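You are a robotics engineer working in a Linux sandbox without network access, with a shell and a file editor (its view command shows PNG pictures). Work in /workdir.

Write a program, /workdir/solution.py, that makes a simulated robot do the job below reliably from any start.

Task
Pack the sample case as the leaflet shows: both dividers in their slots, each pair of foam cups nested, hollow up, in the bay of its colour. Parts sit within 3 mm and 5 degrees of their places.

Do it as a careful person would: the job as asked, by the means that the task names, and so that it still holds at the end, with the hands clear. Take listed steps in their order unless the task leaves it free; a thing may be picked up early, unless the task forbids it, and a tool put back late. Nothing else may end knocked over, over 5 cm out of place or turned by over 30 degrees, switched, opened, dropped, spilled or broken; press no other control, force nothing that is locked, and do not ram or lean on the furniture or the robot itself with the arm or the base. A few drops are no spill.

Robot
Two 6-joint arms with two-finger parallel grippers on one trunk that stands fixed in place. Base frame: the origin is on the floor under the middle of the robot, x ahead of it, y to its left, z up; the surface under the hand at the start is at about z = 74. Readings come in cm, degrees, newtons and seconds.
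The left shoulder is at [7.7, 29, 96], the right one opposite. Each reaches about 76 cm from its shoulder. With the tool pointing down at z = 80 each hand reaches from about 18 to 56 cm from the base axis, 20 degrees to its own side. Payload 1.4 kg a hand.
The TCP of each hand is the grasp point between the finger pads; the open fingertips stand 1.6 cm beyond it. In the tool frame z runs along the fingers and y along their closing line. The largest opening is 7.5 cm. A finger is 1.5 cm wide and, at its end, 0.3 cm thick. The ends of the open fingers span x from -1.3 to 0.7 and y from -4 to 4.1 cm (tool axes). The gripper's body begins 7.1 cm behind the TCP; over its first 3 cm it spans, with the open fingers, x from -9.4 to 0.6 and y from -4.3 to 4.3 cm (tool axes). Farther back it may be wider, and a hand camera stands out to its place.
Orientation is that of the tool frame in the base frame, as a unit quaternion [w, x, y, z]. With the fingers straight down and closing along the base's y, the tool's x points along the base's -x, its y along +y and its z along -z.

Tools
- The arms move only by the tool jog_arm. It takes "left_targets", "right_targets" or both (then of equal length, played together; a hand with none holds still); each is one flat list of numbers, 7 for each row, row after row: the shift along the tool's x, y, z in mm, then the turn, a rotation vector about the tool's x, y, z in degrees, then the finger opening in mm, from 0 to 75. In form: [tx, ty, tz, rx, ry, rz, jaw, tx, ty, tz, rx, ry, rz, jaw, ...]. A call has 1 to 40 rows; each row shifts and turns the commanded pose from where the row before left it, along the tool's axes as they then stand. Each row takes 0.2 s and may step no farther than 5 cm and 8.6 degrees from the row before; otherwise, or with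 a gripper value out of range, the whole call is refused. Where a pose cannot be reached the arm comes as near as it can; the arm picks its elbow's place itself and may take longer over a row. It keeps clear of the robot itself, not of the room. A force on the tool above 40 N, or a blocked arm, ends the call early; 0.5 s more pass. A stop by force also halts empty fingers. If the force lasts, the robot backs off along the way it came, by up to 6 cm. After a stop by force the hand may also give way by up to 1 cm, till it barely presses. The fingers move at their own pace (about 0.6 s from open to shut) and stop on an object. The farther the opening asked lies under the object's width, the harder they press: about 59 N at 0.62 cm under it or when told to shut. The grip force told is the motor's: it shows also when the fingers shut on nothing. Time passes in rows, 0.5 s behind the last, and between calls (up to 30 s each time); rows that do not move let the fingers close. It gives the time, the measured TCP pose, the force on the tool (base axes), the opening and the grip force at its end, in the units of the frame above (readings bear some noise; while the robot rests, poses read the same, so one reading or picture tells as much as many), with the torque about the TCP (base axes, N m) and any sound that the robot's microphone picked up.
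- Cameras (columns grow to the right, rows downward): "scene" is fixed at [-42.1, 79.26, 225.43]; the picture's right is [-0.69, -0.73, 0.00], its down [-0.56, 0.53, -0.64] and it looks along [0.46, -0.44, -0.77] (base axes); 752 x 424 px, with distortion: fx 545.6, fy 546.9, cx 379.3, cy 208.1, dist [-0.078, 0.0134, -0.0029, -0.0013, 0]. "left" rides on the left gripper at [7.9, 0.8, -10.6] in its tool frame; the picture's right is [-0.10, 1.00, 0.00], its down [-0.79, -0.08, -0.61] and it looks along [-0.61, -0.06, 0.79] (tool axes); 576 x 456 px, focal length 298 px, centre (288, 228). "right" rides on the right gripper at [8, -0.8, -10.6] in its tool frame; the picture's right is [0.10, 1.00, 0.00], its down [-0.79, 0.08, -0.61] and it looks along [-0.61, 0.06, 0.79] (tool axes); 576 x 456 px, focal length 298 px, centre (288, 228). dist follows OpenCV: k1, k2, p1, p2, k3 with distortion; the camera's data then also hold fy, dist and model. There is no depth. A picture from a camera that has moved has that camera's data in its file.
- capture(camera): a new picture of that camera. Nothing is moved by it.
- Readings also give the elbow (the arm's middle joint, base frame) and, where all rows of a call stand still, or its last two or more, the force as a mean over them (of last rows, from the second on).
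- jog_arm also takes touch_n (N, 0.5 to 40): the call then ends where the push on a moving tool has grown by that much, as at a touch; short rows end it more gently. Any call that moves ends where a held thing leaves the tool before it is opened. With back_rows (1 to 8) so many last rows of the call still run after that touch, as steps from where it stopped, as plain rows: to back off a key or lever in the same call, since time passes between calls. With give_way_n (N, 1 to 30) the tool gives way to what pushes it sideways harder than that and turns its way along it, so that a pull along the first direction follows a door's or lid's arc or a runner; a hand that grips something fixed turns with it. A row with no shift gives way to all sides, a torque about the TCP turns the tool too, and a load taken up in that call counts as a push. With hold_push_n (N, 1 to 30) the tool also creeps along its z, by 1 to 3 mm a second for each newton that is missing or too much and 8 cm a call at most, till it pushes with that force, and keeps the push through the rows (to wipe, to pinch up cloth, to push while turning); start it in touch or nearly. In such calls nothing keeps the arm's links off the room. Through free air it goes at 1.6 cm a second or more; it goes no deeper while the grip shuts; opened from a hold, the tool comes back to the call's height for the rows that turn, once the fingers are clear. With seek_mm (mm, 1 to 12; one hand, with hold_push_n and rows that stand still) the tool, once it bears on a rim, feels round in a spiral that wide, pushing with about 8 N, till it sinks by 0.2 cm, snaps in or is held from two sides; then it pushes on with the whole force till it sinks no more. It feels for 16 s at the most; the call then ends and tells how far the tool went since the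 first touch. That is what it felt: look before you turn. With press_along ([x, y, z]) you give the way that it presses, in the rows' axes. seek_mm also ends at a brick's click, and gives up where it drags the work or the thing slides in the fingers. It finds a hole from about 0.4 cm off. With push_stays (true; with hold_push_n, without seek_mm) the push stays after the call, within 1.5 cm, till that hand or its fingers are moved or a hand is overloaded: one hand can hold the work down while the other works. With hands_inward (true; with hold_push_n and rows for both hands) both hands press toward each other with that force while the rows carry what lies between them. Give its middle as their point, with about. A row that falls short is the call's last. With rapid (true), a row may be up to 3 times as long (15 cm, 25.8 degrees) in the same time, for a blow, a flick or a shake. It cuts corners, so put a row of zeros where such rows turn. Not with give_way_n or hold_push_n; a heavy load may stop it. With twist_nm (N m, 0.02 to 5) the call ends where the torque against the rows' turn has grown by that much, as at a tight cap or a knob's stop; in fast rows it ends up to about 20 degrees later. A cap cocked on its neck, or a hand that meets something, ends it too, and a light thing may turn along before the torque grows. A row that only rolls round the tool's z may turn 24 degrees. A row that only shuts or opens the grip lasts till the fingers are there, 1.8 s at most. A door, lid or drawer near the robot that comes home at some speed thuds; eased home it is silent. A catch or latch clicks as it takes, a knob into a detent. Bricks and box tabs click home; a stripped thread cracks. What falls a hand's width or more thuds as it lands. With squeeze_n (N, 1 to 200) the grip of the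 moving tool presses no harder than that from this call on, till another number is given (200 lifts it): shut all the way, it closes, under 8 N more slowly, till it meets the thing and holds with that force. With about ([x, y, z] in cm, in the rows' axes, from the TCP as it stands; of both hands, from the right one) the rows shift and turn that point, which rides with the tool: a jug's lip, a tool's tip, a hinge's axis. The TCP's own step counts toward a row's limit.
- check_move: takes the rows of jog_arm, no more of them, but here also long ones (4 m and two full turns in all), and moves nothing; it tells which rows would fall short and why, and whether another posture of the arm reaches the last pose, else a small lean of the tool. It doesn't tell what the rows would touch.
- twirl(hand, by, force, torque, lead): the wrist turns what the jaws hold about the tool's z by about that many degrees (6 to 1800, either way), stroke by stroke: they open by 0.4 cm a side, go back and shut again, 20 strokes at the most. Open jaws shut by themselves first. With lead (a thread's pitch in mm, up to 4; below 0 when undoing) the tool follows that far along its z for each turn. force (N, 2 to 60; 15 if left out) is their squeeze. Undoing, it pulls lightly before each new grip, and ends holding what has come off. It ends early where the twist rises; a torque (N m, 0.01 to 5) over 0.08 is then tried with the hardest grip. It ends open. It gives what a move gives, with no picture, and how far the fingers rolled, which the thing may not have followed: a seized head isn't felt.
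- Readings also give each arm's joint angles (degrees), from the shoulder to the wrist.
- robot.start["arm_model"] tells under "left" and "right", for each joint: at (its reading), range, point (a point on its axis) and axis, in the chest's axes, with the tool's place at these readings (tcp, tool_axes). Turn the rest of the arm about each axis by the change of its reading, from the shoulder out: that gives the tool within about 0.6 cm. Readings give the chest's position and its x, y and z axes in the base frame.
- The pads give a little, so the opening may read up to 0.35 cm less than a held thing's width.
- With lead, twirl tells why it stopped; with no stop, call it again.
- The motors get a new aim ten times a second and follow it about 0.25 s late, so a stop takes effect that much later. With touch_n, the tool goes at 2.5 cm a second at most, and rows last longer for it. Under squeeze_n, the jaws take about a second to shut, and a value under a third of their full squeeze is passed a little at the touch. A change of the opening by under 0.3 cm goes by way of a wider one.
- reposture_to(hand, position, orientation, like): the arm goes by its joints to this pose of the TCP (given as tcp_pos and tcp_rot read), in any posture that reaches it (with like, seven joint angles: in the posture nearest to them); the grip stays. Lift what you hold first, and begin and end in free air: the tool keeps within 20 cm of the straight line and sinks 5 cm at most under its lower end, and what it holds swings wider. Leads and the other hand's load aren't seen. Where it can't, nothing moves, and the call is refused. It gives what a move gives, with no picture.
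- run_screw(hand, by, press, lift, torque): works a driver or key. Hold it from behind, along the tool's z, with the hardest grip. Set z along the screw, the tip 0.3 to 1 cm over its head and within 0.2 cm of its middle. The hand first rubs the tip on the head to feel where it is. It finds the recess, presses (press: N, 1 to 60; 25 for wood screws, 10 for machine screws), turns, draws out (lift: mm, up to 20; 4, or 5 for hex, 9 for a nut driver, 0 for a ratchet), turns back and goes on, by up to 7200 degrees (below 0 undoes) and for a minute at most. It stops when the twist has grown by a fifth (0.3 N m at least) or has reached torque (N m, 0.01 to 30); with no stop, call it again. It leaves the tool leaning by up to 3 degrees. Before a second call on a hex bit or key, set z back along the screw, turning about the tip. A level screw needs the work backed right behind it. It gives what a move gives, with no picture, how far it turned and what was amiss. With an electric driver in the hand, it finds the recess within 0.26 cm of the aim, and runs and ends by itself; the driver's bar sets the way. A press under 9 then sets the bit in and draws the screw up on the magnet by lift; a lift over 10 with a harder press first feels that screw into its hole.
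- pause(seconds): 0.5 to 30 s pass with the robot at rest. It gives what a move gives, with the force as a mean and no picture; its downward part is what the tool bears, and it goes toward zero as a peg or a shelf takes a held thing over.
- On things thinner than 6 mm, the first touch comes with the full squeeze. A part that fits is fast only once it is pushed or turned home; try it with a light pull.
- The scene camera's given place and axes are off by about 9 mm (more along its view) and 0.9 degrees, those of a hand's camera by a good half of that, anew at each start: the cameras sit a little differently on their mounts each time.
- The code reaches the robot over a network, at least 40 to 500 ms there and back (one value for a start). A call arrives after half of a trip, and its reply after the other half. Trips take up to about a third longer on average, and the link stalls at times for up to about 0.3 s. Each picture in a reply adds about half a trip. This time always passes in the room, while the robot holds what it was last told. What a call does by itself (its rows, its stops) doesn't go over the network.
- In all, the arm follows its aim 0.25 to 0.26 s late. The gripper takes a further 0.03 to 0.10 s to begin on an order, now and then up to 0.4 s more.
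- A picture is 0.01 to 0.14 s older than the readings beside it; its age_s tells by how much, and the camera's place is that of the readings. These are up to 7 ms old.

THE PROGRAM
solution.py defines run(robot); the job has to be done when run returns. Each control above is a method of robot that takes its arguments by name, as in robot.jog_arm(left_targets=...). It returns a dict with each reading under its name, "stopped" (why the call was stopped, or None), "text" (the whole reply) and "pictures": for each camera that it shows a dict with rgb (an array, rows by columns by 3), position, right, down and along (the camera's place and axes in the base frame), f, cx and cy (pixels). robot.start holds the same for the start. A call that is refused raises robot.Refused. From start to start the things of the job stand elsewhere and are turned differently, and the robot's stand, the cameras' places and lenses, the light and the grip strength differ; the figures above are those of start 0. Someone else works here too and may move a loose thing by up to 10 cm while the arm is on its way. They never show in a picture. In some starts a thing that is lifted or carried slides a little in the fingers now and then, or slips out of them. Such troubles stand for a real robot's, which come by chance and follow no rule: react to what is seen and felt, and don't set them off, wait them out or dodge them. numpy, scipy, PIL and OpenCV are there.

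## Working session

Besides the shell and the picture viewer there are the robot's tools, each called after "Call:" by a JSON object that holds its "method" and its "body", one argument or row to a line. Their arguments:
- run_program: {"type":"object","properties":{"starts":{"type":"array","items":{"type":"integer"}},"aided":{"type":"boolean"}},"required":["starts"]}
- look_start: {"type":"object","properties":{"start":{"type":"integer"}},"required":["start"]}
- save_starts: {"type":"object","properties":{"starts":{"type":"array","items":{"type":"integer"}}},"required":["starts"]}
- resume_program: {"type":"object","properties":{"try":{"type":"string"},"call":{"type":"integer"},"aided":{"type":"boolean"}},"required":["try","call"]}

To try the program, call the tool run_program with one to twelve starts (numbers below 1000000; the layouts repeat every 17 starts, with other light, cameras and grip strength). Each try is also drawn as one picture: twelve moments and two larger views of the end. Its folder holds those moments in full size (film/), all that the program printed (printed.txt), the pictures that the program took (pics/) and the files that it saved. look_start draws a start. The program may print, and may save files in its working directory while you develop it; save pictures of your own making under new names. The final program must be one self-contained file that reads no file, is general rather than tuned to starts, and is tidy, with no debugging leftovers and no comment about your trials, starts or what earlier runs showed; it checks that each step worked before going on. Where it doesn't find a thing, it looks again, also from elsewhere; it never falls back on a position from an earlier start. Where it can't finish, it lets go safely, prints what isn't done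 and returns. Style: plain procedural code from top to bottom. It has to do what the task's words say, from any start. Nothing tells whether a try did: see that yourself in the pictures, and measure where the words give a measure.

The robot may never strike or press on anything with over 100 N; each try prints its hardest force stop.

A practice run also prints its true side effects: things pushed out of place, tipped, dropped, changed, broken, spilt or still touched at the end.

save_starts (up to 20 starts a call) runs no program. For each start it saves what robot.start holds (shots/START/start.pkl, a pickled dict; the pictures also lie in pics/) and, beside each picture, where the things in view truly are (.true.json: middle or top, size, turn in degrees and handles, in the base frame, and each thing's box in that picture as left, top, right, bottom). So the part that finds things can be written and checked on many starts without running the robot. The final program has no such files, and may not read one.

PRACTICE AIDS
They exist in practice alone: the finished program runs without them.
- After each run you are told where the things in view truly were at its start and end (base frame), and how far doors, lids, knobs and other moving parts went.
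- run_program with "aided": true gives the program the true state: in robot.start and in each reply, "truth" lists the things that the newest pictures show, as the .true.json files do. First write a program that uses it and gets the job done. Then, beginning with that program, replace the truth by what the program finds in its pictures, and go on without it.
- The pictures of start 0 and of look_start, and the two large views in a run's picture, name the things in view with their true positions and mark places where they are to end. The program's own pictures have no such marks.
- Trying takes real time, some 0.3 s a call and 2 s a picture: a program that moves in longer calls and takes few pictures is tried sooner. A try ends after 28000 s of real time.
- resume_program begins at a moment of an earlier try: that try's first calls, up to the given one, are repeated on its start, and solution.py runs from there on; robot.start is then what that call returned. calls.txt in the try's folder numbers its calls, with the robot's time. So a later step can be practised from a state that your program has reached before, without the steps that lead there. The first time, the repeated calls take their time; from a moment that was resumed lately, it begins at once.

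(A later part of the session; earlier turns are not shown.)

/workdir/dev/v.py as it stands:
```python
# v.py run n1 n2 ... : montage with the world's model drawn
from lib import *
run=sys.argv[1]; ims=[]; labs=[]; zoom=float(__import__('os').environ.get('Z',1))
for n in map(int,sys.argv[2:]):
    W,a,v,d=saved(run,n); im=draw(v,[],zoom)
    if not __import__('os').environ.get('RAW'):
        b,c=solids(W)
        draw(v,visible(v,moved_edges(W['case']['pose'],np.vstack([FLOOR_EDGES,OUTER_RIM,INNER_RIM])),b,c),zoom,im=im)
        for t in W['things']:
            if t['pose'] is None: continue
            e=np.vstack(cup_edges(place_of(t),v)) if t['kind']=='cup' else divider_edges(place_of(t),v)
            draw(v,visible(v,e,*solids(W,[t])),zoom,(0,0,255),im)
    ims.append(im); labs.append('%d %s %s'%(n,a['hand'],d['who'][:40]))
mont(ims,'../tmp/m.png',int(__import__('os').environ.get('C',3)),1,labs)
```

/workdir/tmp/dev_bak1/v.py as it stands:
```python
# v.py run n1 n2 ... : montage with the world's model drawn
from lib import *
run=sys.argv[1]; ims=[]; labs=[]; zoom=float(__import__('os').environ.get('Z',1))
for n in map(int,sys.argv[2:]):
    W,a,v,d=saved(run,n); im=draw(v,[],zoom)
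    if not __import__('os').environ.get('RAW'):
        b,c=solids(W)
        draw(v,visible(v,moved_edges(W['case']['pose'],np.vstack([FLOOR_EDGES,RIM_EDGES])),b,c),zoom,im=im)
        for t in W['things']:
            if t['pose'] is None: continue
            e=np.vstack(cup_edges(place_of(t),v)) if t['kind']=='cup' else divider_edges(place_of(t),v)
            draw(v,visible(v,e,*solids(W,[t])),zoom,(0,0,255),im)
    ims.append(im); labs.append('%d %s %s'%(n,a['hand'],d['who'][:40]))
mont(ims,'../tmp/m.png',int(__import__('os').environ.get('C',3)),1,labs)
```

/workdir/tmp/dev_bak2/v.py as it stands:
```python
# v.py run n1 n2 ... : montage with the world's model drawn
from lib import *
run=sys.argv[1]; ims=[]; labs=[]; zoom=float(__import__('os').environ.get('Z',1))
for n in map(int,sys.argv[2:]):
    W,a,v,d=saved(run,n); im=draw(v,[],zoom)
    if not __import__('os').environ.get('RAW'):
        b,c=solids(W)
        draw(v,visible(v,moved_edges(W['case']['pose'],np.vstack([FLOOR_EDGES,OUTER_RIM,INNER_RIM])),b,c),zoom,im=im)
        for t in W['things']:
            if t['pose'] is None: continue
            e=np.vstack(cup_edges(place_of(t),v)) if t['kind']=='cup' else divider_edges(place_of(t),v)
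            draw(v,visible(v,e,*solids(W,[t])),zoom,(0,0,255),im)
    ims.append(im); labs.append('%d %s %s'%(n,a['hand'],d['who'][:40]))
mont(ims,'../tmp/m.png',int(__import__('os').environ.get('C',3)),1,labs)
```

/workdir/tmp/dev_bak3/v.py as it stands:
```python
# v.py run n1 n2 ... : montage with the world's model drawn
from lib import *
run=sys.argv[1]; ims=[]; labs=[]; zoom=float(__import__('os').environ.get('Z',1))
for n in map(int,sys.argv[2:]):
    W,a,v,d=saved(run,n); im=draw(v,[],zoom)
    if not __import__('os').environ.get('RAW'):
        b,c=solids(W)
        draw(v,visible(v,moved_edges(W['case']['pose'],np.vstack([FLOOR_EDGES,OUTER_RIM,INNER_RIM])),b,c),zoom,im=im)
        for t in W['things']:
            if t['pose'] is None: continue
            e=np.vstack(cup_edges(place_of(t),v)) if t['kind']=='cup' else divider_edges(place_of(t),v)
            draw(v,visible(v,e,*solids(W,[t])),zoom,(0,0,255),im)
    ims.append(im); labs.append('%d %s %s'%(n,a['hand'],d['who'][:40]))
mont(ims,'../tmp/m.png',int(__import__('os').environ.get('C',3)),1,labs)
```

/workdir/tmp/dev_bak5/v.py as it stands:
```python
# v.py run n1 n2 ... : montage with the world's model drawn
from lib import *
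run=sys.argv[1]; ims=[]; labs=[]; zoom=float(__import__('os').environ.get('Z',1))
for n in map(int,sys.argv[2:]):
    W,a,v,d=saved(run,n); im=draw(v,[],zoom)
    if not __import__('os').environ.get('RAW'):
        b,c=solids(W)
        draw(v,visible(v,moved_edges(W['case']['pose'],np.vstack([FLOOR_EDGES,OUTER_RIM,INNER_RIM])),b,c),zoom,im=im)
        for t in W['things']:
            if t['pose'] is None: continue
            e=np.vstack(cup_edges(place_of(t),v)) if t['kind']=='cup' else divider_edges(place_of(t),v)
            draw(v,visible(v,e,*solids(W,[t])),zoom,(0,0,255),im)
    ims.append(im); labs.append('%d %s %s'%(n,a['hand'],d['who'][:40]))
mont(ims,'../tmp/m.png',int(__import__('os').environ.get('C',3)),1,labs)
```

Call:
{"method": "run_program", "body": {
  "starts": [39,56,48,27,21,20,40,41,43,45,46,50],
  "aided": true
}}

```text
start 39: the program ran to its end; ended at 733 s after 512 calls; force stops 0; side effects: none; picture: runs/021_start39/film.png
truly, at the start (base frame, cm): slotted divider middle [21.2, 5.5, 77.0], turned -90.0 degrees; slotted divider middle [17.7, 5.5, 77.0], turned -90.0 degrees; foam cup middle [39.0, 25.5, 76.6], turned -90.0 degrees; foam cup middle [25.0, -14.5, 76.6], turned -10.0 degrees; foam cup middle [42.1, -30.1, 76.6], turned 178.0 degrees; foam cup middle [22.8, 41.8, 76.6], turned -14.0 degrees; foam cup middle [39.7, -17.6, 76.6], turned 103.0 degrees; foam cup middle [25.0, 25.5, 76.6], turned 84.0 degrees; foam cup middle [46.4, 38.9, 76.6], turned 113.0 degrees; foam cup middle [20.3, -34.2, 76.6], turned -37.0 degrees; sample case middle [36.0, 5.5, 77.3], turned -90.0 degrees; sample case board middle [32.0, 5.5, 75.1], turned -90.0 degrees; sample case leaflet middle [61.7, -4.0, 87.3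], turned -95.0 degrees
truly, at the end (base frame, cm): slotted divider middle [36.0, 5.6, 77.4], turned -90.0 degrees; slotted divider middle [36.0, 5.5, 77.4], turned 0.0 degrees; foam cup middle [41.8, 11.3, 77.6], turned -90.0 degrees; foam cup middle [41.8, 11.3, 77.0], turned -90.0 degrees; foam cup middle [41.7, -0.3, 77.0], turned -90.0 degrees; foam cup middle [41.8, -0.3, 77.6], turned -90.0 degrees; foam cup middle [30.2, 11.4, 77.6], turned 90.0 degrees; foam cup middle [30.2, 11.4, 77.0], turned 91.0 degrees; foam cup middle [30.3, -0.4, 77.0], turned 90.0 degrees; foam cup middle [30.3, -0.4, 77.6], turned 90.0 degrees; sample case middle [36.0, 5.5, 77.3], turned -90.0 degrees; sample case board middle [32.0, 5.5, 75.1], turned -90.0 degrees; sample case leaflet middle [61.7, -4.0, 87.3], turned -95.0 degrees
The case is packed.

start 56: the program ran to its end; ended at 764 s after 587 calls; force stops 0; side effects: none; picture: runs/021_start56/film.png
truly, at the start (base frame, cm): slotted divider middle [21.2, 5.5, 77.0], turned -90.0 degrees; slotted divider middle [17.7, 5.5, 77.0], turned -90.0 degrees; foam cup middle [39.0, 25.5, 76.6], turned -90.0 degrees; foam cup middle [25.0, -14.5, 76.6], turned -10.0 degrees; foam cup middle [42.1, -30.1, 76.6], turned 178.0 degrees; foam cup middle [22.8, 41.8, 76.6], turned -14.0 degrees; foam cup middle [39.7, -17.6, 76.6], turned 103.0 degrees; foam cup middle [25.0, 25.5, 76.6], turned 84.0 degrees; foam cup middle [46.4, 38.9, 76.6], turned 113.0 degrees; foam cup middle [20.3, -34.2, 76.6], turned -37.0 degrees; sample case middle [36.0, 5.5, 77.3], turned -90.0 degrees; sample case board middle [32.0, 5.5, 75.1], turned -90.0 degrees; sample case leaflet middle [61.7, -4.0, 87.3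], turned -95.0 degrees
truly, at the end (base frame, cm): slotted divider middle [36.0, 5.6, 77.4], turned -90.0 degrees; slotted divider middle [36.0, 5.6, 77.4], turned 180.0 degrees; foam cup middle [41.8, 11.3, 77.6], turned -90.0 degrees; foam cup middle [41.7, 11.4, 77.0], turned -90.0 degrees; foam cup middle [41.7, -0.2, 77.6], turned -90.0 degrees; foam cup middle [41.7, -0.2, 77.0], turned -90.0 degrees; foam cup middle [30.1, 11.5, 77.6], turned 90.0 degrees; foam cup middle [30.2, 11.5, 77.0], turned 91.0 degrees; foam cup middle [30.3, -0.4, 77.0], turned 90.0 degrees; foam cup middle [30.3, -0.4, 77.6], turned 90.0 degrees; sample case middle [36.0, 5.6, 77.3], turned -90.0 degrees; sample case board middle [32.0, 5.5, 75.1], turned -90.0 degrees; sample case leaflet middle [61.7, -4.0, 87.3], turned -95.0 degrees
Trouble: the fingers do not get to the yellow divider
Trouble: the yellow divider is not where it was
Trouble: the yellow divider is not where it was
The case is packed.

start 48: the program ran to its end; ended at 765 s after 597 calls; force stops 0; side effects: none; picture: runs/021_start48/film.png
truly, at the start (base frame, cm): slotted divider middle [21.2, 5.5, 77.0], turned -90.0 degrees; slotted divider middle [17.7, 5.5, 77.0], turned -90.0 degrees; foam cup middle [41.0, 25.5, 76.6], turned 150.0 degrees; foam cup middle [25.0, -14.5, 76.6], turned -10.0 degrees; foam cup middle [47.4, -33.4, 76.6], turned -78.0 degrees; foam cup middle [21.1, 48.2, 76.6], turned 12.0 degrees; foam cup middle [41.1, -17.1, 76.6], turned 96.0 degrees; foam cup middle [25.0, 25.5, 76.6], turned 84.0 degrees; foam cup middle [42.2, 41.6, 76.6], turned -37.0 degrees; foam cup middle [21.5, -32.5, 76.6], turned 135.0 degrees; sample case middle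 [36.0, 5.5, 77.3], turned -90.0 degrees; sample case board middle [32.0, 5.5, 75.1], turned -90.0 degrees; sample case leaflet middle [64.0, -3.2, 87.3], turned -80.0 degrees
truly, at the end (base frame, cm): slotted divider middle [36.0, 5.5, 77.4], turned -90.0 degrees; slotted divider middle [36.1, 5.5, 77.4], turned 180.0 degrees; foam cup middle [41.6, 11.3, 77.6], turned 90.0 degrees; foam cup middle [41.7, 11.2, 77.0], turned -90.0 degrees; foam cup middle [42.0, -0.2, 77.0], turned -88.0 degrees; foam cup middle [42.0, -0.2, 77.6], turned -88.0 degrees; foam cup middle [30.3, 11.3, 77.6], turned 90.0 degrees; foam cup middle [30.3, 11.3, 77.0], turned 90.0 degrees; foam cup middle [30.2, -0.2, 77.0], turned -89.0 degrees; foam cup middle [30.2, -0.2, 77.6], turned 90.0 degrees; sample case middle [36.0, 5.5, 77.3], turned -90.0 degrees; sample case board middle [32.0, 5.5, 75.1], turned -90.0 degrees; sample case leaflet middle [64.0, -3.2, 87.3], turned -80.0 degrees
Trouble: the fingers did not shut on the black cup as they should
The case is packed.

start 27: the program ran to its end; ended at 848 s after 589 calls; force stops 0; side effects: none; picture: runs/021_start27/film.png
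truly, at the start (base frame, cm): slotted divider middle [26.2, -9.5, 77.0], turned -90.0 degrees; slotted divider middle [22.7, -9.5, 77.0], turned -90.0 degrees; foam cup middle [44.0, 10.5, 76.6], turned -90.0 degrees; foam cup middle [35.7, -30.6, 76.6], turned -110.0 degrees; foam cup middle [44.6, -49.5, 76.6], turned 12.0 degrees; foam cup middle [26.9, 30.7, 76.6], turned 43.0 degrees; foam cup middle [49.3, -31.3, 76.6], turned 6.0 degrees; foam cup middle [27.5, 11.3, 76.6], turned -151.0 degrees; foam cup middle [46.3, 24.0, 76.6], turned 47.0 degrees; foam cup middle [29.4, -53.5, 76.4], turned -103.0 degrees; sample case middle [41.0, -9.5, 77.3], turned -90.0 degrees; sample case board middle [37.0, -9.5, 75.1], turned -90.0 degrees; sample case leaflet middle [71.3, -9.1, 87.3], turned -74.0 degrees
truly, at the end (base frame, cm): slotted divider middle [41.0, -9.5, 77.4], turned -90.0 degrees; slotted divider middle [41.0, -9.5, 77.4], turned -180.0 degrees; foam cup middle [47.0, -3.5, 77.0], turned -90.0 degrees; foam cup middle [47.0, -3.6, 77.6], turned -90.0 degrees; foam cup middle [46.7, -15.3, 77.0], turned 91.0 degrees; foam cup middle [46.8, -15.3, 77.6], turned 91.0 degrees; foam cup middle [35.1, -3.7, 77.6], turned -90.0 degrees; foam cup middle [35.3, -15.4, 77.6], turned -90.0 degrees; foam cup middle [35.3, -15.4, 77.0], turned 90.0 degrees; sample case middle [41.0, -9.5, 77.3], turned -90.0 degrees; sample case board middle [37.0, -9.5, 75.1], turned -90.0 degrees; sample case leaflet middle [71.3, -9.1, 87.3], turned -74.0 degrees
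Trouble: the fingers did not shut on the white cup as they should
The case is packed.

start 21: the program ran to its end; ended at 729 s after 527 calls; force stops 0; side effects: none; picture: runs/021_start21/film.png
truly, at the start (base frame, cm): slotted divider middle [31.2, 5.5, 77.0], turned -90.0 degrees; slotted divider middle [27.7, 5.5, 77.0], turned -90.0 degrees; foam cup middle [49.0, 25.5, 76.6], turned -90.0 degrees; foam cup middle [35.0, -14.5, 76.6], turned -10.0 degrees; foam cup middle [52.7, -29.7, 76.6], turned -120.0 degrees; foam cup middle [28.1, 41.4, 76.6], turned -78.0 degrees; foam cup middle [49.0, -14.5, 76.6], turned 4.0 degrees; foam cup middle [31.8, 28.8, 76.6], turned -2.0 degrees; foam cup middle [51.6, 38.3, 76.6], turned -160.0 degrees; foam cup middle [35.0, -28.0, 76.6], turned 131.0 degrees; sample case board middle [42.0, 5.5, 75.1], turned -90.0 degrees; sample case middle [46.0, 5.5, 77.3], turned -90.0 degrees
truly, at the end (base frame, cm): slotted divider middle [46.0, 5.5, 77.4], turned -90.0 degrees; slotted divider middle [46.1, 5.5, 77.4], turned 0.0 degrees; foam cup middle [51.8, 11.2, 77.6], turned -89.0 degrees; foam cup middle [51.8, 11.3, 77.0], turned 90.0 degrees; foam cup middle [51.7, -0.3, 77.0], turned -89.0 degrees; foam cup middle [51.7, -0.3, 77.6], turned 90.0 degrees; foam cup middle [40.3, 11.3, 77.0], turned 90.0 degrees; foam cup middle [40.3, 11.3, 77.6], turned 90.0 degrees; foam cup middle [40.1, -0.3, 77.0], turned 90.0 degrees; foam cup middle [40.1, -0.2, 77.7], turned 88.0 degrees; sample case middle [46.0, 5.5, 77.3], turned -90.0 degrees; sample case board middle [42.0, 5.5, 75.1], turned -90.0 degrees; sample case leaflet middle [70.4, 11.5, 87.3], turned -88.0 degrees
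The case is packed.

start 20: the program ran to its end; ended at 885 s after 475 calls; force stops 0; side effects: none; picture: runs/021_start20/film.png
truly, at the start (base frame, cm): slotted divider middle [36.2, 10.5, 77.0], turned -90.0 degrees; slotted divider middle [32.7, 10.5, 77.0], turned -90.0 degrees; foam cup middle [54.0, 30.5, 76.6], turned -90.0 degrees; foam cup middle [40.0, -9.5, 76.6], turned -10.0 degrees; foam cup middle [56.7, -31.5, 76.6], turned 46.0 degrees; foam cup middle [35.0, 50.1, 76.6], turned -153.0 degrees; foam cup middle [54.0, -9.5, 76.6], turned 4.0 degrees; foam cup middle [40.0, 30.5, 76.6], turned 84.0 degrees; foam cup middle [50.8, 52.6, 76.6], turned -84.0 degrees; foam cup middle [40.4, -27.6, 76.6], turned 89.0 degrees; sample case board middle [47.0, 10.5, 75.1], turned -90.0 degrees; sample case middle [51.0, 10.5, 77.3], turned -90.0 degrees
truly, at the end (base frame, cm): slotted divider middle [51.2, 10.8, 80.1], turned -90.0 degrees; slotted divider middle [51.1, 10.7, 80.0], turned 1.0 degrees; foam cup middle [54.0, 30.5, 76.6], turned -90.0 degrees; foam cup middle [40.0, -9.5, 76.6], turned -10.0 degrees; foam cup middle [56.7, -31.5, 76.6], turned 46.0 degrees; foam cup middle [35.0, 50.1, 76.6], turned -153.0 degrees; foam cup middle [54.0, -9.5, 76.6], turned 4.0 degrees; foam cup middle [40.0, 30.5, 76.6], turned 84.0 degrees; foam cup middle [50.8, 52.6, 76.6], turned -84.0 degrees; foam cup middle [40.4, -27.6, 76.6], turned 89.0 degrees; sample case middle [51.0, 10.8, 77.3], turned -89.0 degrees; sample case board middle [47.0, 10.5, 75.1], turned -90.0 degrees; sample case leaflet middle [75.7, 21.1, 87.3], turned -89.0 degrees
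Trouble: the yellow divider does not go into its slots
Trouble: the case is not where it was
Trouble: the case is not where it was
Trouble: the case is not where it was
Trouble: the case is not where it was
Trouble: the case is not where it was
Trouble: the case is not where it was
Stopped: the case is not where it was. Not packed: blue divider, yellow divider, black cup, black cup, pink cup, pink cup, beige cup, beige cup, white cup, white cup

start 40: the program ran to its end; ended at 943 s after 678 calls; force stops 0; side effects: none; picture: runs/021_start40/film.png
truly, at the start (base frame, cm): slotted divider middle [26.2, 0.5, 77.0], turned -90.0 degrees; slotted divider middle [22.7, 0.5, 77.0], turned -90.0 degrees; foam cup middle [44.8, 26.7, 76.6], turned -59.0 degrees; foam cup middle [30.0, -19.5, 76.6], turned -10.0 degrees; foam cup middle [48.9, -33.3, 76.6], turned 117.0 degrees; foam cup middle [24.0, 35.0, 76.6], turned 127.0 degrees; foam cup middle [44.0, -19.5, 76.6], turned 4.0 degrees; foam cup middle [30.0, 20.5, 76.6], turned 84.0 degrees; foam cup middle [41.0, 44.4, 76.4], turned 88.0 degrees; foam cup middle [30.2, -37.5, 76.6], turned 73.0 degrees; sample case middle [41.0, 0.5, 77.3], turned -90.0 degrees; sample case board middle [37.0, 0.5, 75.1], turned -90.0 degrees; sample case leaflet middle [69.6, -7.6, 87.3], turned -94.0 degrees
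truly, at the end (base frame, cm): slotted divider middle [41.1, 0.6, 77.4], turned -90.0 degrees; slotted divider middle [41.0, 0.5, 77.4], turned 180.0 degrees; foam cup middle [46.9, 6.4, 77.7], turned -91.0 degrees; foam cup middle [47.0, 6.4, 77.0], turned -90.0 degrees; foam cup middle [46.6, -5.4, 77.0], turned 89.0 degrees; foam cup middle [46.7, -5.4, 77.6], turned -90.0 degrees; foam cup middle [35.3, 6.2, 77.0], turned 89.0 degrees; foam cup middle [35.3, 6.3, 77.7], turned 90.0 degrees; foam cup middle [35.4, -5.3, 77.6], turned -91.0 degrees; sample case middle [41.0, 0.5, 77.3], turned -90.0 degrees; sample case board middle [37.0, 0.5, 75.1], turned -90.0 degrees; sample case leaflet middle [69.6, -7.6, 87.3], turned -94.0 degrees
The case is packed.

start 41: the program ran to its end; ended at 896 s after 575 calls; force stops 0; side effects: none; picture: runs/021_start41/film.png
truly, at the start (base frame, cm): slotted divider middle [26.2, 5.5, 77.0], turned -90.0 degrees; slotted divider middle [22.7, 5.5, 77.0], turned -90.0 degrees; foam cup middle [45.2, 29.0, 76.6], turned -37.0 degrees; foam cup middle [30.0, -14.5, 76.6], turned -10.0 degrees; foam cup middle [48.4, -34.8, 76.6], turned 95.0 degrees; foam cup middle [28.7, 40.7, 76.6], turned 141.0 degrees; foam cup middle [47.2, -15.4, 76.6], turned -1.0 degrees; foam cup middle [30.0, 25.5, 76.6], turned 84.0 degrees; foam cup middle [48.7, 43.2, 76.6], turned 9.0 degrees; foam cup middle [22.4, -27.5, 76.6], turned -173.0 degrees; sample case middle [41.0, 5.5, 77.3], turned -90.0 degrees; sample case board middle [37.0, 5.5, 75.1], turned -90.0 degrees; sample case leaflet middle [70.0, 3.6, 87.3], turned -79.0 degrees
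truly, at the end (base frame, cm): slotted divider middle [41.0, 5.5, 77.4], turned -90.0 degrees; slotted divider middle [41.0, 5.5, 77.4], turned 0.0 degrees; foam cup middle [46.9, 11.3, 77.6], turned -90.0 degrees; foam cup middle [46.9, 11.3, 77.0], turned -90.0 degrees; foam cup middle [46.8, -0.2, 77.0], turned 90.0 degrees; foam cup middle [46.8, -0.2, 77.6], turned 90.0 degrees; foam cup middle [35.3, 11.3, 77.0], turned 90.0 degrees; foam cup middle [35.3, 11.3, 77.6], turned 90.0 degrees; foam cup middle [35.2, -0.2, 77.0], turned -88.0 degrees; foam cup middle [35.2, -0.3, 77.6], turned 91.0 degrees; sample case middle [41.0, 5.5, 77.3], turned -90.0 degrees; sample case board middle [37.0, 5.5, 75.1], turned -90.0 degrees; sample case leaflet middle [70.0, 3.6, 87.3], turned -79.0 degrees
Trouble: the fingers did not shut on the pink cup as they should
Trouble: the pink cup has shifted
The case is packed.

start 43: the program ran to its end; ended at 912 s after 611 calls; force stops 0; side effects: none; picture: runs/021_start43/film.png
truly, at the start (base frame, cm): slotted divider middle [31.2, 0.5, 77.0], turned -90.0 degrees; slotted divider middle [27.7, 0.5, 77.0], turned -90.0 degrees; foam cup middle [49.0, 20.5, 76.6], turned -90.0 degrees; foam cup middle [35.0, -19.5, 76.6], turned -10.0 degrees; foam cup middle [57.1, -34.3, 76.6], turned 176.0 degrees; foam cup middle [30.4, 41.1, 76.6], turned -157.0 degrees; foam cup middle [49.0, -19.5, 76.6], turned 4.0 degrees; foam cup middle [35.0, 20.5, 76.6], turned 84.0 degrees; foam cup middle [55.4, 35.2, 76.6], turned 131.0 degrees; foam cup middle [27.3, -37.5, 76.6], turned 100.0 degrees; sample case board middle [42.0, 0.5, 75.1], turned -90.0 degrees; sample case middle [46.0, 0.5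, 77.3], turned -90.0 degrees
truly, at the end (base frame, cm): slotted divider middle [46.0, 0.5, 77.4], turned -90.0 degrees; slotted divider middle [46.0, 0.6, 77.4], turned -180.0 degrees; foam cup middle [51.7, 6.3, 77.6], turned -90.0 degrees; foam cup middle [51.8, 6.3, 77.0], turned -90.0 degrees; foam cup middle [51.8, -5.2, 77.7], turned -91.0 degrees; foam cup middle [51.8, -5.4, 77.0], turned -93.0 degrees; foam cup middle [40.1, 6.5, 77.0], turned 90.0 degrees; foam cup middle [40.2, 6.5, 77.6], turned 89.0 degrees; foam cup middle [40.2, -5.3, 77.0], turned 90.0 degrees; foam cup middle [40.2, -5.3, 77.6], turned -90.0 degrees; sample case middle [46.0, 0.5, 77.3], turned -90.0 degrees; sample case board middle [42.0, 0.5, 75.1], turned -90.0 degrees; sample case leaflet middle [75.6, 2.6, 87.3], turned -80.0 degrees
Trouble: the pink cup is not in the fingers
The case is packed.

start 45: the program ran to its end; ended at 831 s after 557 calls; force stops 0; side effects: none; picture: runs/021_start45/film.png
truly, at the start (base frame, cm): slotted divider middle [36.2, -9.5, 77.0], turned -90.0 degrees; slotted divider middle [32.7, -9.5, 77.0], turned -90.0 degrees; foam cup middle [54.0, 10.5, 76.6], turned -90.0 degrees; foam cup middle [40.0, -29.5, 76.6], turned -10.0 degrees; foam cup middle [48.8, -51.8, 76.6], turned 104.0 degrees; foam cup middle [45.8, 26.1, 76.6], turned 166.0 degrees; foam cup middle [54.0, -29.5, 76.6], turned 4.0 degrees; foam cup middle [36.5, 9.0, 76.6], turned 1.0 degrees; foam cup middle [62.8, 23.3, 76.6], turned 162.0 degrees; foam cup middle [34.6, -44.0, 76.6], turned -175.0 degrees; sample case board middle [47.0, -9.5, 75.1], turned -90.0 degrees; sample case middle [51.0, -9.5, 77.3], turned -90.0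 degrees; sample case leaflet middle [76.1, -13.3, 87.3], turned -88.0 degrees
truly, at the end (base frame, cm): slotted divider middle [51.1, -9.5, 77.4], turned -90.0 degrees; slotted divider middle [51.1, -9.5, 77.4], turned 180.0 degrees; foam cup middle [56.9, -3.7, 77.6], turned -90.0 degrees; foam cup middle [56.8, -3.8, 77.0], turned -90.0 degrees; foam cup middle [56.8, -15.3, 77.0], turned 90.0 degrees; foam cup middle [56.8, -15.3, 77.6], turned 90.0 degrees; foam cup middle [45.2, -3.7, 77.0], turned 89.0 degrees; foam cup middle [45.2, -3.6, 77.6], turned -90.0 degrees; foam cup middle [45.2, -15.2, 77.6], turned 90.0 degrees; foam cup middle [45.2, -15.3, 77.0], turned -90.0 degrees; sample case middle [51.0, -9.5, 77.3], turned -90.0 degrees; sample case board middle [47.0, -9.5, 75.1], turned -90.0 degrees; sample case leaflet middle [76.1, -13.3, 87.3], turned -88.0 degrees
The case is packed.

start 46: the program ran to its end; ended at 877 s after 700 calls; force stops 0; side effects: none; picture: runs/021_start46/film.png
truly, at the start (base frame, cm): slotted divider middle [31.2, 0.5, 77.0], turned -90.0 degrees; slotted divider middle [27.7, 0.5, 77.0], turned -90.0 degrees; foam cup middle [49.0, 20.5, 76.6], turned -90.0 degrees; foam cup middle [35.0, -19.5, 76.6], turned -10.0 degrees; foam cup middle [52.7, -37.5, 76.6], turned -2.0 degrees; foam cup middle [27.1, 39.1, 76.6], turned 3.0 degrees; foam cup middle [49.0, -19.5, 76.6], turned 4.0 degrees; foam cup middle [35.0, 20.5, 76.6], turned 84.0 degrees; foam cup middle [50.3, 38.9, 76.6], turned 152.0 degrees; foam cup middle [33.4, -38.0, 76.6], turned -143.0 degrees; sample case board middle [42.0, 0.5, 75.1], turned -90.0 degrees; sample case middle [46.0, 0.5, 77.3], turned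 -90.0 degrees
truly, at the end (base frame, cm): slotted divider middle [46.0, 0.5, 77.4], turned -90.0 degrees; slotted divider middle [46.0, 0.5, 77.4], turned -180.0 degrees; foam cup middle [51.9, 6.3, 77.6], turned 90.0 degrees; foam cup middle [51.9, 6.3, 77.0], turned -90.0 degrees; foam cup middle [51.9, -5.3, 77.0], turned 90.0 degrees; foam cup middle [51.9, -5.4, 77.6], turned 91.0 degrees; foam cup middle [40.3, 6.3, 77.0], turned 89.0 degrees; foam cup middle [40.3, 6.3, 77.6], turned 88.0 degrees; foam cup middle [40.2, -5.2, 77.0], turned 91.0 degrees; foam cup middle [40.2, -5.2, 77.6], turned -89.0 degrees; sample case middle [46.0, 0.5, 77.3], turned -90.0 degrees; sample case board middle [42.0, 0.5, 75.1], turned -90.0 degrees; sample case leaflet middle [74.5, -4.1, 87.3], turned -80.0 degrees
Trouble: the black cup is not in the fingers
The case is packed.

start 50: the program ran to its end; ended at 882 s after 540 calls; force stops 0; side effects: none; picture: runs/021_start50/film.png
truly, at the start (base frame, cm): slotted divider middle [31.2, 0.5, 77.0], turned -90.0 degrees; slotted divider middle [27.7, 0.5, 77.0], turned -90.0 degrees; foam cup middle [47.7, 19.8, 76.6], turned -169.0 degrees; foam cup middle [35.0, -19.5, 76.6], turned -10.0 degrees; foam cup middle [57.5, -35.5, 76.6], turned 35.0 degrees; foam cup middle [35.2, 36.6, 76.6], turned 34.0 degrees; foam cup middle [54.1, -18.5, 76.6], turned -81.0 degrees; foam cup middle [35.0, 20.5, 76.6], turned 84.0 degrees; foam cup middle [54.9, 37.6, 76.6], turned 16.0 degrees; foam cup middle [33.4, -42.3, 76.6], turned -33.0 degrees; sample case board middle [42.0, 0.5, 75.1], turned -90.0 degrees; sample case middle [46.0, 0.5, 77.3], turned -90.0 degrees
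truly, at the end (base frame, cm): slotted divider middle [46.0, 0.4, 77.4], turned -90.0 degrees; slotted divider middle [46.0, 0.4, 77.4], turned 0.0 degrees; foam cup middle [51.7, 6.2, 77.6], turned -90.0 degrees; foam cup middle [51.7, 6.2, 77.0], turned -90.0 degrees; foam cup middle [51.9, -5.2, 77.7], turned 88.0 degrees; foam cup middle [51.8, -5.3, 77.0], turned -90.0 degrees; foam cup middle [40.1, 6.3, 77.0], turned -90.0 degrees; foam cup middle [40.1, 6.3, 77.6], turned 90.0 degrees; foam cup middle [40.2, -5.3, 77.0], turned -90.0 degrees; foam cup middle [40.2, -5.3, 77.6], turned 91.0 degrees; sample case middle [46.0, 0.5, 77.3], turned -90.0 degrees; sample case board middle [42.0, 0.5, 75.1], turned -90.0 degrees; sample case leaflet middle [75.7, 1.4, 87.3], turned -93.0 degrees
The case is packed.
```

```bash
cd /workdir/dev; sed -n 28,140p ../runs/021_start20/log.txt | cut -c1-190
```

```text
calib left 14 1.7 [50.95 10.54] -0.02
tips left [ 0.01  0.03  0.05 -0.02 -0.    0.02] 513 0.87
tips right [-0.12  0.04  0.07  0.04 -0.   -0.02] 474 0.81
[view 14] left look_at<survey<run
   noticed black 5 [39.96 -9.4   0.06] 0.01
   noticed blue [36.18 10.56  2.23] 90.04 0.0
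   noticed yellow [32.68 10.54  2.25] 90.05 0.0
[view 15] left look_at<survey<run
   noticed beige 5 [39.95 30.64 -0.1 ] 0.0
   noticed black 5 [53.92 30.67  0.03] 0.03
   noticed beige 5 [54.03 -9.45 -0.19] 0.01
   noticed pink 5 [34.85 50.31 -0.16] 0.01
[view 16] left look_at<survey<run
   noticed pink 0.16 [34.89 50.33 -0.01] 0.0
   noticed beige 0.66 [39.92 30.34 -0.51] 0.02
   noticed white 5 [50.66 52.85  0.11] 0.01
[view 17] left look_at<survey<run
   noticed black 0.1 [53.96 30.62  0.1 ] 0.01
[view 18] right look_at<survey<run
   noticed black 0.15 [39.91 -9.44 -0.04] 0.01
   noticed beige 0.41 [39.75 30.62 -0.22] 0.01
   noticed white 5 [ 40.36 -27.41   0.1 ] 0.02
   noticed beige 0.13 [53.9  -9.37 -0.17] 0.01
[view 19] right look_at<survey<run
   noticed black 0.19 [39.96 -9.62 -0.14] 0.01
   noticed beige 0.47 [54.02 -9.6  -0.2 ] 0.02
   noticed white 0.4 [ 40.39 -27.76  -0.01] 0.01
[view 20] right look_at<survey<run
   noticed pink 5 [ 56.71 -31.76   0.05] 0.02
   noticed white 0.08 [ 40.41 -27.81  -0.01] 0.01
   noticed beige 0.29 [54.03 -9.76  0.01] 0.0
move blue divider left 0.77 1.5
[view 21] left sight_resting<grasp<pick_up
   resting blue [-0.12 -0.01 -0.   -0.02 -0.01 -0.11] 97 0.95 True
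[view 22] left sight_resting<grasp<pick_up
   resting blue [ 0.02  0.05 -0.02 -0.07  0.01  0.14] 91 0.91 True
   at grip [ 0.07 -0.02 -0.01  0.15 -0.13  0.22] 0.27
[view 23] left pick_up<take<next_step
   held blue [ 0.01 -0.02  0.   -0.   -0.   -0.14] 32 1.0 True 1 width 0.27
   deliver [0.28  inf]
[view 24] left sight_work<set_down<deliver
   case [ 0.03  0.05 -0.01 -0.17 -0.09  0.14] 460 0.98 0.97 1
   held blue [ 0.23 -0.02  0.   -0.   -0.02  0.01] 26 0.96 True 1 width 0.27
[view 25] left sight_work<set_down<deliver
   case [-0.   -0.01  0.    0.01 -0.   -0.02] 460 0.99 0.97 1
[view 26] right sight_work<set_down<deliver
   case [-0.   -0.1  -0.03  0.06  0.09 -0.26] 512 0.92 0.86 1
   held blue [-0.21  0.04  0.04 -0.72 -0.14  0.23] 137 0.96 True 1 width 0.27
[view 27] left sight_work<steer<set_down
   case [0.   0.08 0.03 0.04 0.03 0.01] 461 0.96 0.95 1
[view 28] right sight_work<steer<set_down
   case [ 0.01 -0.17 -0.05  0.06  0.06 -0.27] 343 0.91 0.84 1
   held blue [-0.01 -0.03 -0.09  0.53 -0.01 -0.21] 149 0.98 True 1 width 0.27
   at 4.85 miss 0.12 [-0.05 -0.07  0.02 -0.1   0.57 -0.08] tool [-0.   -0.01 -0.04 -0.05  0.03 -0.08]
[view 29] left sight_work<steer<set_down
   case [-0.02 -0.04  0.02  0.04 -0.05 -0.04] 461 0.96 0.95 1
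[view 30] right sight_work<steer<set_down
   case [ 0.03 -0.14 -0.08  0.04  0.12 -0.23] 345 0.91 0.82 1
   held blue [ 0.   -0.01  0.02  0.22  0.09 -0.04] 147 0.97 True 1 width 0.27
   at 4.85 miss 0.05 [ 0.02  0.   -0.03 -0.07  0.35 -0.08] tool [ 0.02 -0.03  0.   -0.12  0.08 -0.07]
[view 31] left sight_work<steer<set_down
   case [-0.05 -0.12  0.01  0.01 -0.   -0.16] 462 0.99 0.95 1
[view 32] right sight_work<steer<set_down
   case [ 0.07 -0.01 -0.07  0.01  0.18 -0.08] 332 0.92 0.87 1
   held blue [-0.01  0.01 -0.05  0.35 -0.03  0.08] 131 0.9 True 1 width 0.27
   at 3.8 miss 0.15 [-0.01  0.12 -0.03  0.3   0.27  0.13] tool [-0.07 -0.01 -0.06  0.34 -0.02  0.16]
[view 33] left sight_work<steer<set_down
   case [-0.03 -0.05 -0.07 -0.01  0.07 -0.07] 441 0.97 0.93 1
[view 34] right sight_work<steer<set_down
   case [ 0.07  0.05 -0.01  0.03  0.03  0.03] 332 0.94 0.88 1
   held blue [-0.03 -0.01  0.07 -0.16 -0.05  0.11] 112 0.87 True 1 width 0.27
   at 1.8 miss 0.08 [ 0.01  0.01 -0.12 -0.07 -0.31  0.12] tool [-0.01  0.02 -0.13 -0.04 -0.05  0.1 ]
[view 35] left sight_work<steer<set_down
   case [ 0.02  0.1   0.02 -0.03 -0.03  0.06] 393 0.98 0.96 1
[view 36] right sight_work<steer<set_down
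   case [ 0.05 -0.05 -0.02  0.    0.05 -0.05] 326 0.96 0.86 1
   held blue [-0.07  0.03  0.   -0.01  0.08 -0.2 ] 104 0.95 True 1 width 0.27
   at 0 miss 0.17 [ 0.03 -0.15  0.04  0.12  0.18  0.18] tool [0.   0.02 0.04 0.01 0.09 0.05]
[view 37] left look_at<inspect_closely<next_step
   case [ 0.14  0.09  0.08  0.01 -0.02  0.21] 529 0.98 0.97 1
   measured blue divider [(np.int64(84), np.float64(0.98))]
INSPECT blue divider 0 True [ 0.   -0.02] [ 0.02  0.03 -0.01  0.14  0.19  0.11]
move yellow divider left 0.27 1.5
[view 38] left sight_resting<grasp<pick_up
   resting yellow [-0.08  0.02 -0.02  0.   -0.    0.04] 92 1.0 True
[view 39] left sight_resting<grasp<pick_up
   resting yellow [-0.04 -0.   -0.01 -0.01 -0.   -0.09] 64 0.86 True
   at grip [ 0.06  0.01 -0.    0.08 -0.16  0.18] 0.27
[view 40] left pick_up<take<next_step
   held yellow [ 0.02 -0.04  0.   -0.   -0.   -0.1 ] 29 0.97 True 1 width 0.27
   deliver [ inf 0.02]
[view 41] left sight_work<set_down<deliver
   case [-0.01  0.09 -0.09  0.11  0.08  0.05] 487 0.95 0.87 1
   held yellow [ 0.01  0.01  0.    0.   -0.    0.  ] 27 0.93 True 1 width 0.27
[view 42] left sight_work<set_down<deliver
   case [-0.   -0.02  0.01  0.   -0.02 -0.02] 493 0.95 0.89 1
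[view 43] right sight_work<set_down<deliver
   case [-0.14 -0.15 -0.02 -0.14  0.19  0.14] 564 0.9 0.8 1
   held yellow [-0.01 -0.    0.03 -0.23 -0.11 -0.05] 113 0.83 True 1 width 0.27
[view 44] left sight_work<steer<set_down
   case [-0.06 -0.02  0.08 -0.03 -0.06 -0.02] 437 0.94 0.83 1
[view 45] right sight_work<steer<set_down
   case [-0.08 -0.14 -0.09 -0.12  0.27  0.19] 345 0.91 0.88 1
   held yellow [ 0.07  0.04 -0.05  0.16  0.14  0.03] 129 0.86 True 1 width 0.27
   at 4.85 miss 0.14 [-0.    0.12  0.02 -0.13  0.28 -0.03] tool [ 0.02  0.06  0.08 -0.01  0.08  0.01]
[view 46] left sight_work<steer<set_down
   case [ 0.   -0.06 -0.03  0.02  0.03 -0.04] 438 0.94 0.83 1
[view 47] right sight_work<steer<set_down
   case [-0.07 -0.08 -0.06 -0.13  0.25  0.23] 343 0.91 0.85 1
   held yellow [-0.05 -0.02  0.03  0.04 -0.01 -0.01] 134 0.89 True 1 width 0.27
   at 4.85 miss 0.06 [ 0.04  0.03  0.03 -0.2   0.02  0.02] tool [-0.01 -0.    0.02 -0.14  0.05 -0.03]
[view 48] left sight_work<steer<set_down
   case [-0.08 -0.01 -0.07  0.09  0.07 -0.05] 415 0.92 0.81 1
```

```bash
cd /workdir/dev; sed -n 140,260p ../runs/021_start20/log.txt | cut -c1-190; RAW=1 Z=1 C=3 python3 v.py 021_start20 48 49 50 51 52 53 54 55 56
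```

```text
   case [-0.08 -0.01 -0.07  0.09  0.07 -0.05] 415 0.92 0.81 1
[view 49] right sight_work<steer<set_down
   case [ 0.01 -0.07  0.01 -0.25  0.14  0.28] 343 0.84 0.76 1
   held yellow [-0.01 -0.01  0.02  0.4  -2.09  0.04] 117 0.81 True 2 width 0.27
   at 3.8 miss 0.63 [ 0.3  -0.06  0.27 -0.8  -2.72 -0.06] tool [ 0.16 -0.05  0.06 -0.32 -0.56  0.01]
TROUBLE the yellow divider does not go into its slots
[view 50] right look_at<find_case<review
   case [ 0.1  -0.11  0.02 -0.08  0.1  -0.08] 535 0.96 0.94 1
   measured blue divider [(np.int64(56), np.float64(0.77))]
INSPECT blue divider 0 False [0.11 0.11] [ 0.23 -0.    0.02 -1.3  -4.63 -0.5 ]
[view 51] right look_at<inspect_closely<review
   case [-0.06  0.12  0.06  0.11 -0.07  0.13] 539 0.98 0.94 1
   measured blue divider [(np.int64(80), np.float64(0.98))]
INSPECT blue divider 0 False [0.17 0.03] [ 0.22 -0.    0.07 -1.25 -4.53  0.18]
   noticed pink 0.39 [35.03 49.99 -0.04] 0.0
   noticed beige 0.28 [40.01 30.67 -0.19] 0.01
   deliver [inf 0.4]
[view 52] left sight_work<set_down<deliver
   case [ 0.04  0.08 -0.04 -0.08 -0.15  0.01] 470 0.99 0.95 1
   held yellow [-0.   -0.   -0.   -0.    0.   -0.11] 29 1.0 True 1 width 0.27
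[view 53] left sight_work<set_down<deliver
   case [ 0.   -0.   -0.    0.   -0.01 -0.01] 469 0.98 0.95 1
[view 54] right sight_work<set_down<deliver
   case [-0.11 -0.12 -0.07 -0.12  0.15  0.07] 489 0.89 0.79 1
   held yellow [ 0.01  0.01 -0.04 -0.34  0.06  0.04] 111 0.85 True 1 width 0.27
[view 55] left sight_work<steer<set_down
   case [-0.04 -0.06  0.02 -0.05  0.01 -0.02] 411 0.97 0.92 1
[view 56] right sight_work<steer<set_down
   case [-0.05 -0.07 -0.08 -0.06  0.14  0.07] 327 0.93 0.9 1
   held yellow [0.02 0.01 0.02 0.1  0.12 0.03] 125 0.84 True 1 width 0.27
   at 4.85 miss 0.14 [ 0.09  0.07 -0.02 -0.21 -0.15  0.13] tool [ 0.06  0.    0.02 -0.16 -0.25  0.16]
[view 57] left sight_work<steer<set_down
   case [-0.04 -0.14  0.01  0.03 -0.02 -0.17] 414 0.98 0.93 1
[view 58] right sight_work<steer<set_down
   case [-0.    0.07 -0.09 -0.08  0.15  0.23] 328 0.95 0.9 1
   held yellow [-0.05 -0.01 -0.01  0.04 -0.16 -0.06] 133 0.89 True 1 width 0.27
   at 4.85 miss 0.14 [ 0.11  0.06  0.   -0.15 -0.07  0.14] tool [ 0.02 -0.07 -0.   -0.07  0.08 -0.09]
[view 59] left sight_work<steer<set_down
   case [-0.   -0.02  0.04  0.   -0.02 -0.04] 414 0.98 0.93 1
[view 60] right sight_work<steer<set_down
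   case [ 0.    0.09 -0.13 -0.1   0.18  0.29] 326 0.94 0.9 1
   held yellow [ 0.02  0.01 -0.    0.    0.13 -0.01] 128 0.86 True 1 width 0.27
   at 4.85 miss 0.09 [ 0.01  0.06 -0.06 -0.15  0.09  0.08] tool [ 0.01  0.03 -0.02 -0.14 -0.07  0.02]
[view 61] left sight_work<steer<set_down
   case [-0.01  0.02 -0.08  0.08  0.05  0.03] 378 0.99 0.96 1
[view 62] right sight_work<steer<set_down
   case [ 0.02  0.06 -0.05 -0.22  0.1   0.27] 332 0.88 0.81 1
   held yellow [-0.    0.   -0.03  0.41 -0.14 -0.08] 128 0.9 True 1 width 0.27
   at 3.8 miss 0.14 [-0.02 -0.05  0.15 -0.53 -0.22 -0.03] tool [-0.03 -0.02  0.03 -0.03 -0.03 -0.03]
[view 63] left sight_work<steer<set_down
   case [-0.01  0.02 -0.01  0.03  0.02 -0.  ] 325 0.99 0.97 1
[view 64] right sight_work<steer<set_down
   case [ 0.03  0.05 -0.04 -0.23  0.11  0.27] 304 0.88 0.8 1
   held yellow [-0.   -0.02  0.01 -0.05  0.03  0.01] 120 0.94 True 1 width 0.27
   at 1.8 miss 0.08 [ 0.06 -0.01  0.06  0.18  0.01 -0.1 ] tool [ 0.04  0.02  0.06  0.16 -0.   -0.09]
[view 65] left sight_work<steer<set_down
   case [-0.01  0.07  0.02 -0.04  0.07  0.11] 296 0.99 0.97 1
[view 66] right sight_work<steer<set_down
   case [ 0.04 -0.01 -0.07 -0.16  0.07  0.15] 300 0.92 0.84 1
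   held yellow [ 0.02  0.01 -0.04  0.29  0.09  0.08] 100 0.91 True 1 width 0.27
   at 0 miss 0.08 [ 0.05 -0.05  0.01 -0.2  -0.09  0.01] tool [ 0.06  0.   -0.01  0.04 -0.11  0.24]
move blue divider left 0.75 1.5
[view 67] left sight_resting<grasp<pick_up
   resting blue [ 0.13  0.05 -0.01  0.01  0.    0.03] 79 0.9 True
[view 68] left sight_resting<grasp<pick_up
   resting blue [-0.11 -0.05 -0.02 -0.02 -0.01 -0.2 ] 87 0.97 True
   at grip [-0.12 -0.   -0.14  0.15  0.45  0.13] 0.3
[view 69] left pick_up<take<put_right
   held blue [-0.46 -0.2  -0.   -0.    0.02  0.68] 21 0.52 False 1 width 0.25
[view 70] right look_at<inspect_closely<next_step
   case [ 0.11  0.17 -0.02 -0.16 -0.05  1.16] 504 0.95 0.91 1
   measured yellow divider [(np.int64(30), np.float64(0.39))]
INSPECT unseen yellow divider
[view 71] right look_at<inspect_closely<next_step
   case [ 0.07 -0.    0.13  0.1  -0.09 -0.02] 506 0.96 0.95 1
   measured yellow divider [(np.int64(32), np.float64(0.42))]
INSPECT unseen yellow divider
[view 72] right look_at<inspect_closely<next_step
   case [-0.07  0.07 -0.13  0.08  0.25  0.09] 443 0.98 0.94 1
   measured yellow divider [(np.int64(10), np.float64(0.11))]
INSPECT unseen yellow divider
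[view 73] right look_at<survey<next_step
   noticed black 0.19 [53.8  30.59  0.02] 0.01
[view 74] right look_at<survey<next_step
   noticed black 0.1 [53.77 30.54  0.07] 0.0
[view 75] right look_at<survey<next_step
   noticed black 0.36 [39.83 -9.3   0.02] 0.01
   noticed beige 0.28 [39.73 30.76 -0.13] 0.01
[view 76] right look_at<survey<next_step
   noticed beige 0.1 [54.06 -9.67 -0.06] 0.02
[view 77] right look_at<survey<next_step
   noticed black 0.08 [39.89 -9.39  0.01] 0.01
   noticed beige 0.39 [53.88 -9.31 -0.1 ] 0.01
   noticed beige 0.12 [39.7  30.72 -0.14] 0.01
   noticed white 0.24 [ 40.35 -27.38   0.12] 0.02
[view 78] right look_at<survey<next_step
   noticed pink 0.22 [ 56.7  -31.51   0.01] 0.02
   noticed white 0.31 [ 40.38 -27.63  -0.01] 0.01
   noticed beige 0.29 [53.92 -9.53  0.  ] 0.0
[view 79] right look_at<survey<next_step
   noticed black 0.33 [39.91 -9.71 -0.05] 0.01
   noticed pink 0.31 [ 56.64 -31.75  -0.02] 0.01
   noticed white 0.24 [ 40.28 -27.82   0.03] 0.0
   noticed beige 0.39 [53.93 -9.78 -0.  ] 0.01
[view 80] right look_at<survey<next_step
   noticed black 0.23 [53.96 30.42 -0.02] 0.01
[view 81] right look_at<survey<next_step
   noticed beige 0.26 [54.06 -9.58  0.01] 0.02
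   noticed black 0.15 [53.99 30.41  0.13] 0.01
[view 82] right look_at<survey<next_step
   noticed beige 0.45 [40.1  30.64 -0.05] 0.02
   noticed black 0.15 [53.84 30.46  0.14] 0.0
   noticed black 0.32 [39.91 -9.45  0.04] 0.01
[view 83] right look_at<survey<next_step
   noticed beige 0.17 [53.97 -9.45 -0.07] 0.02
[view 84] right look_at<survey<next_step
   noticed pink 0.48 [ 56.69 -31.46   0.08] 0.0
   noticed black 0.26 [53.78 30.56 -0.15] 0.02
   noticed black 0.21 [39.85 -9.48  0.05] 0.02
[view 85] right look_at<survey<next_step
   noticed pink 0.19 [ 56.75 -31.6    0.01] 0.01
```

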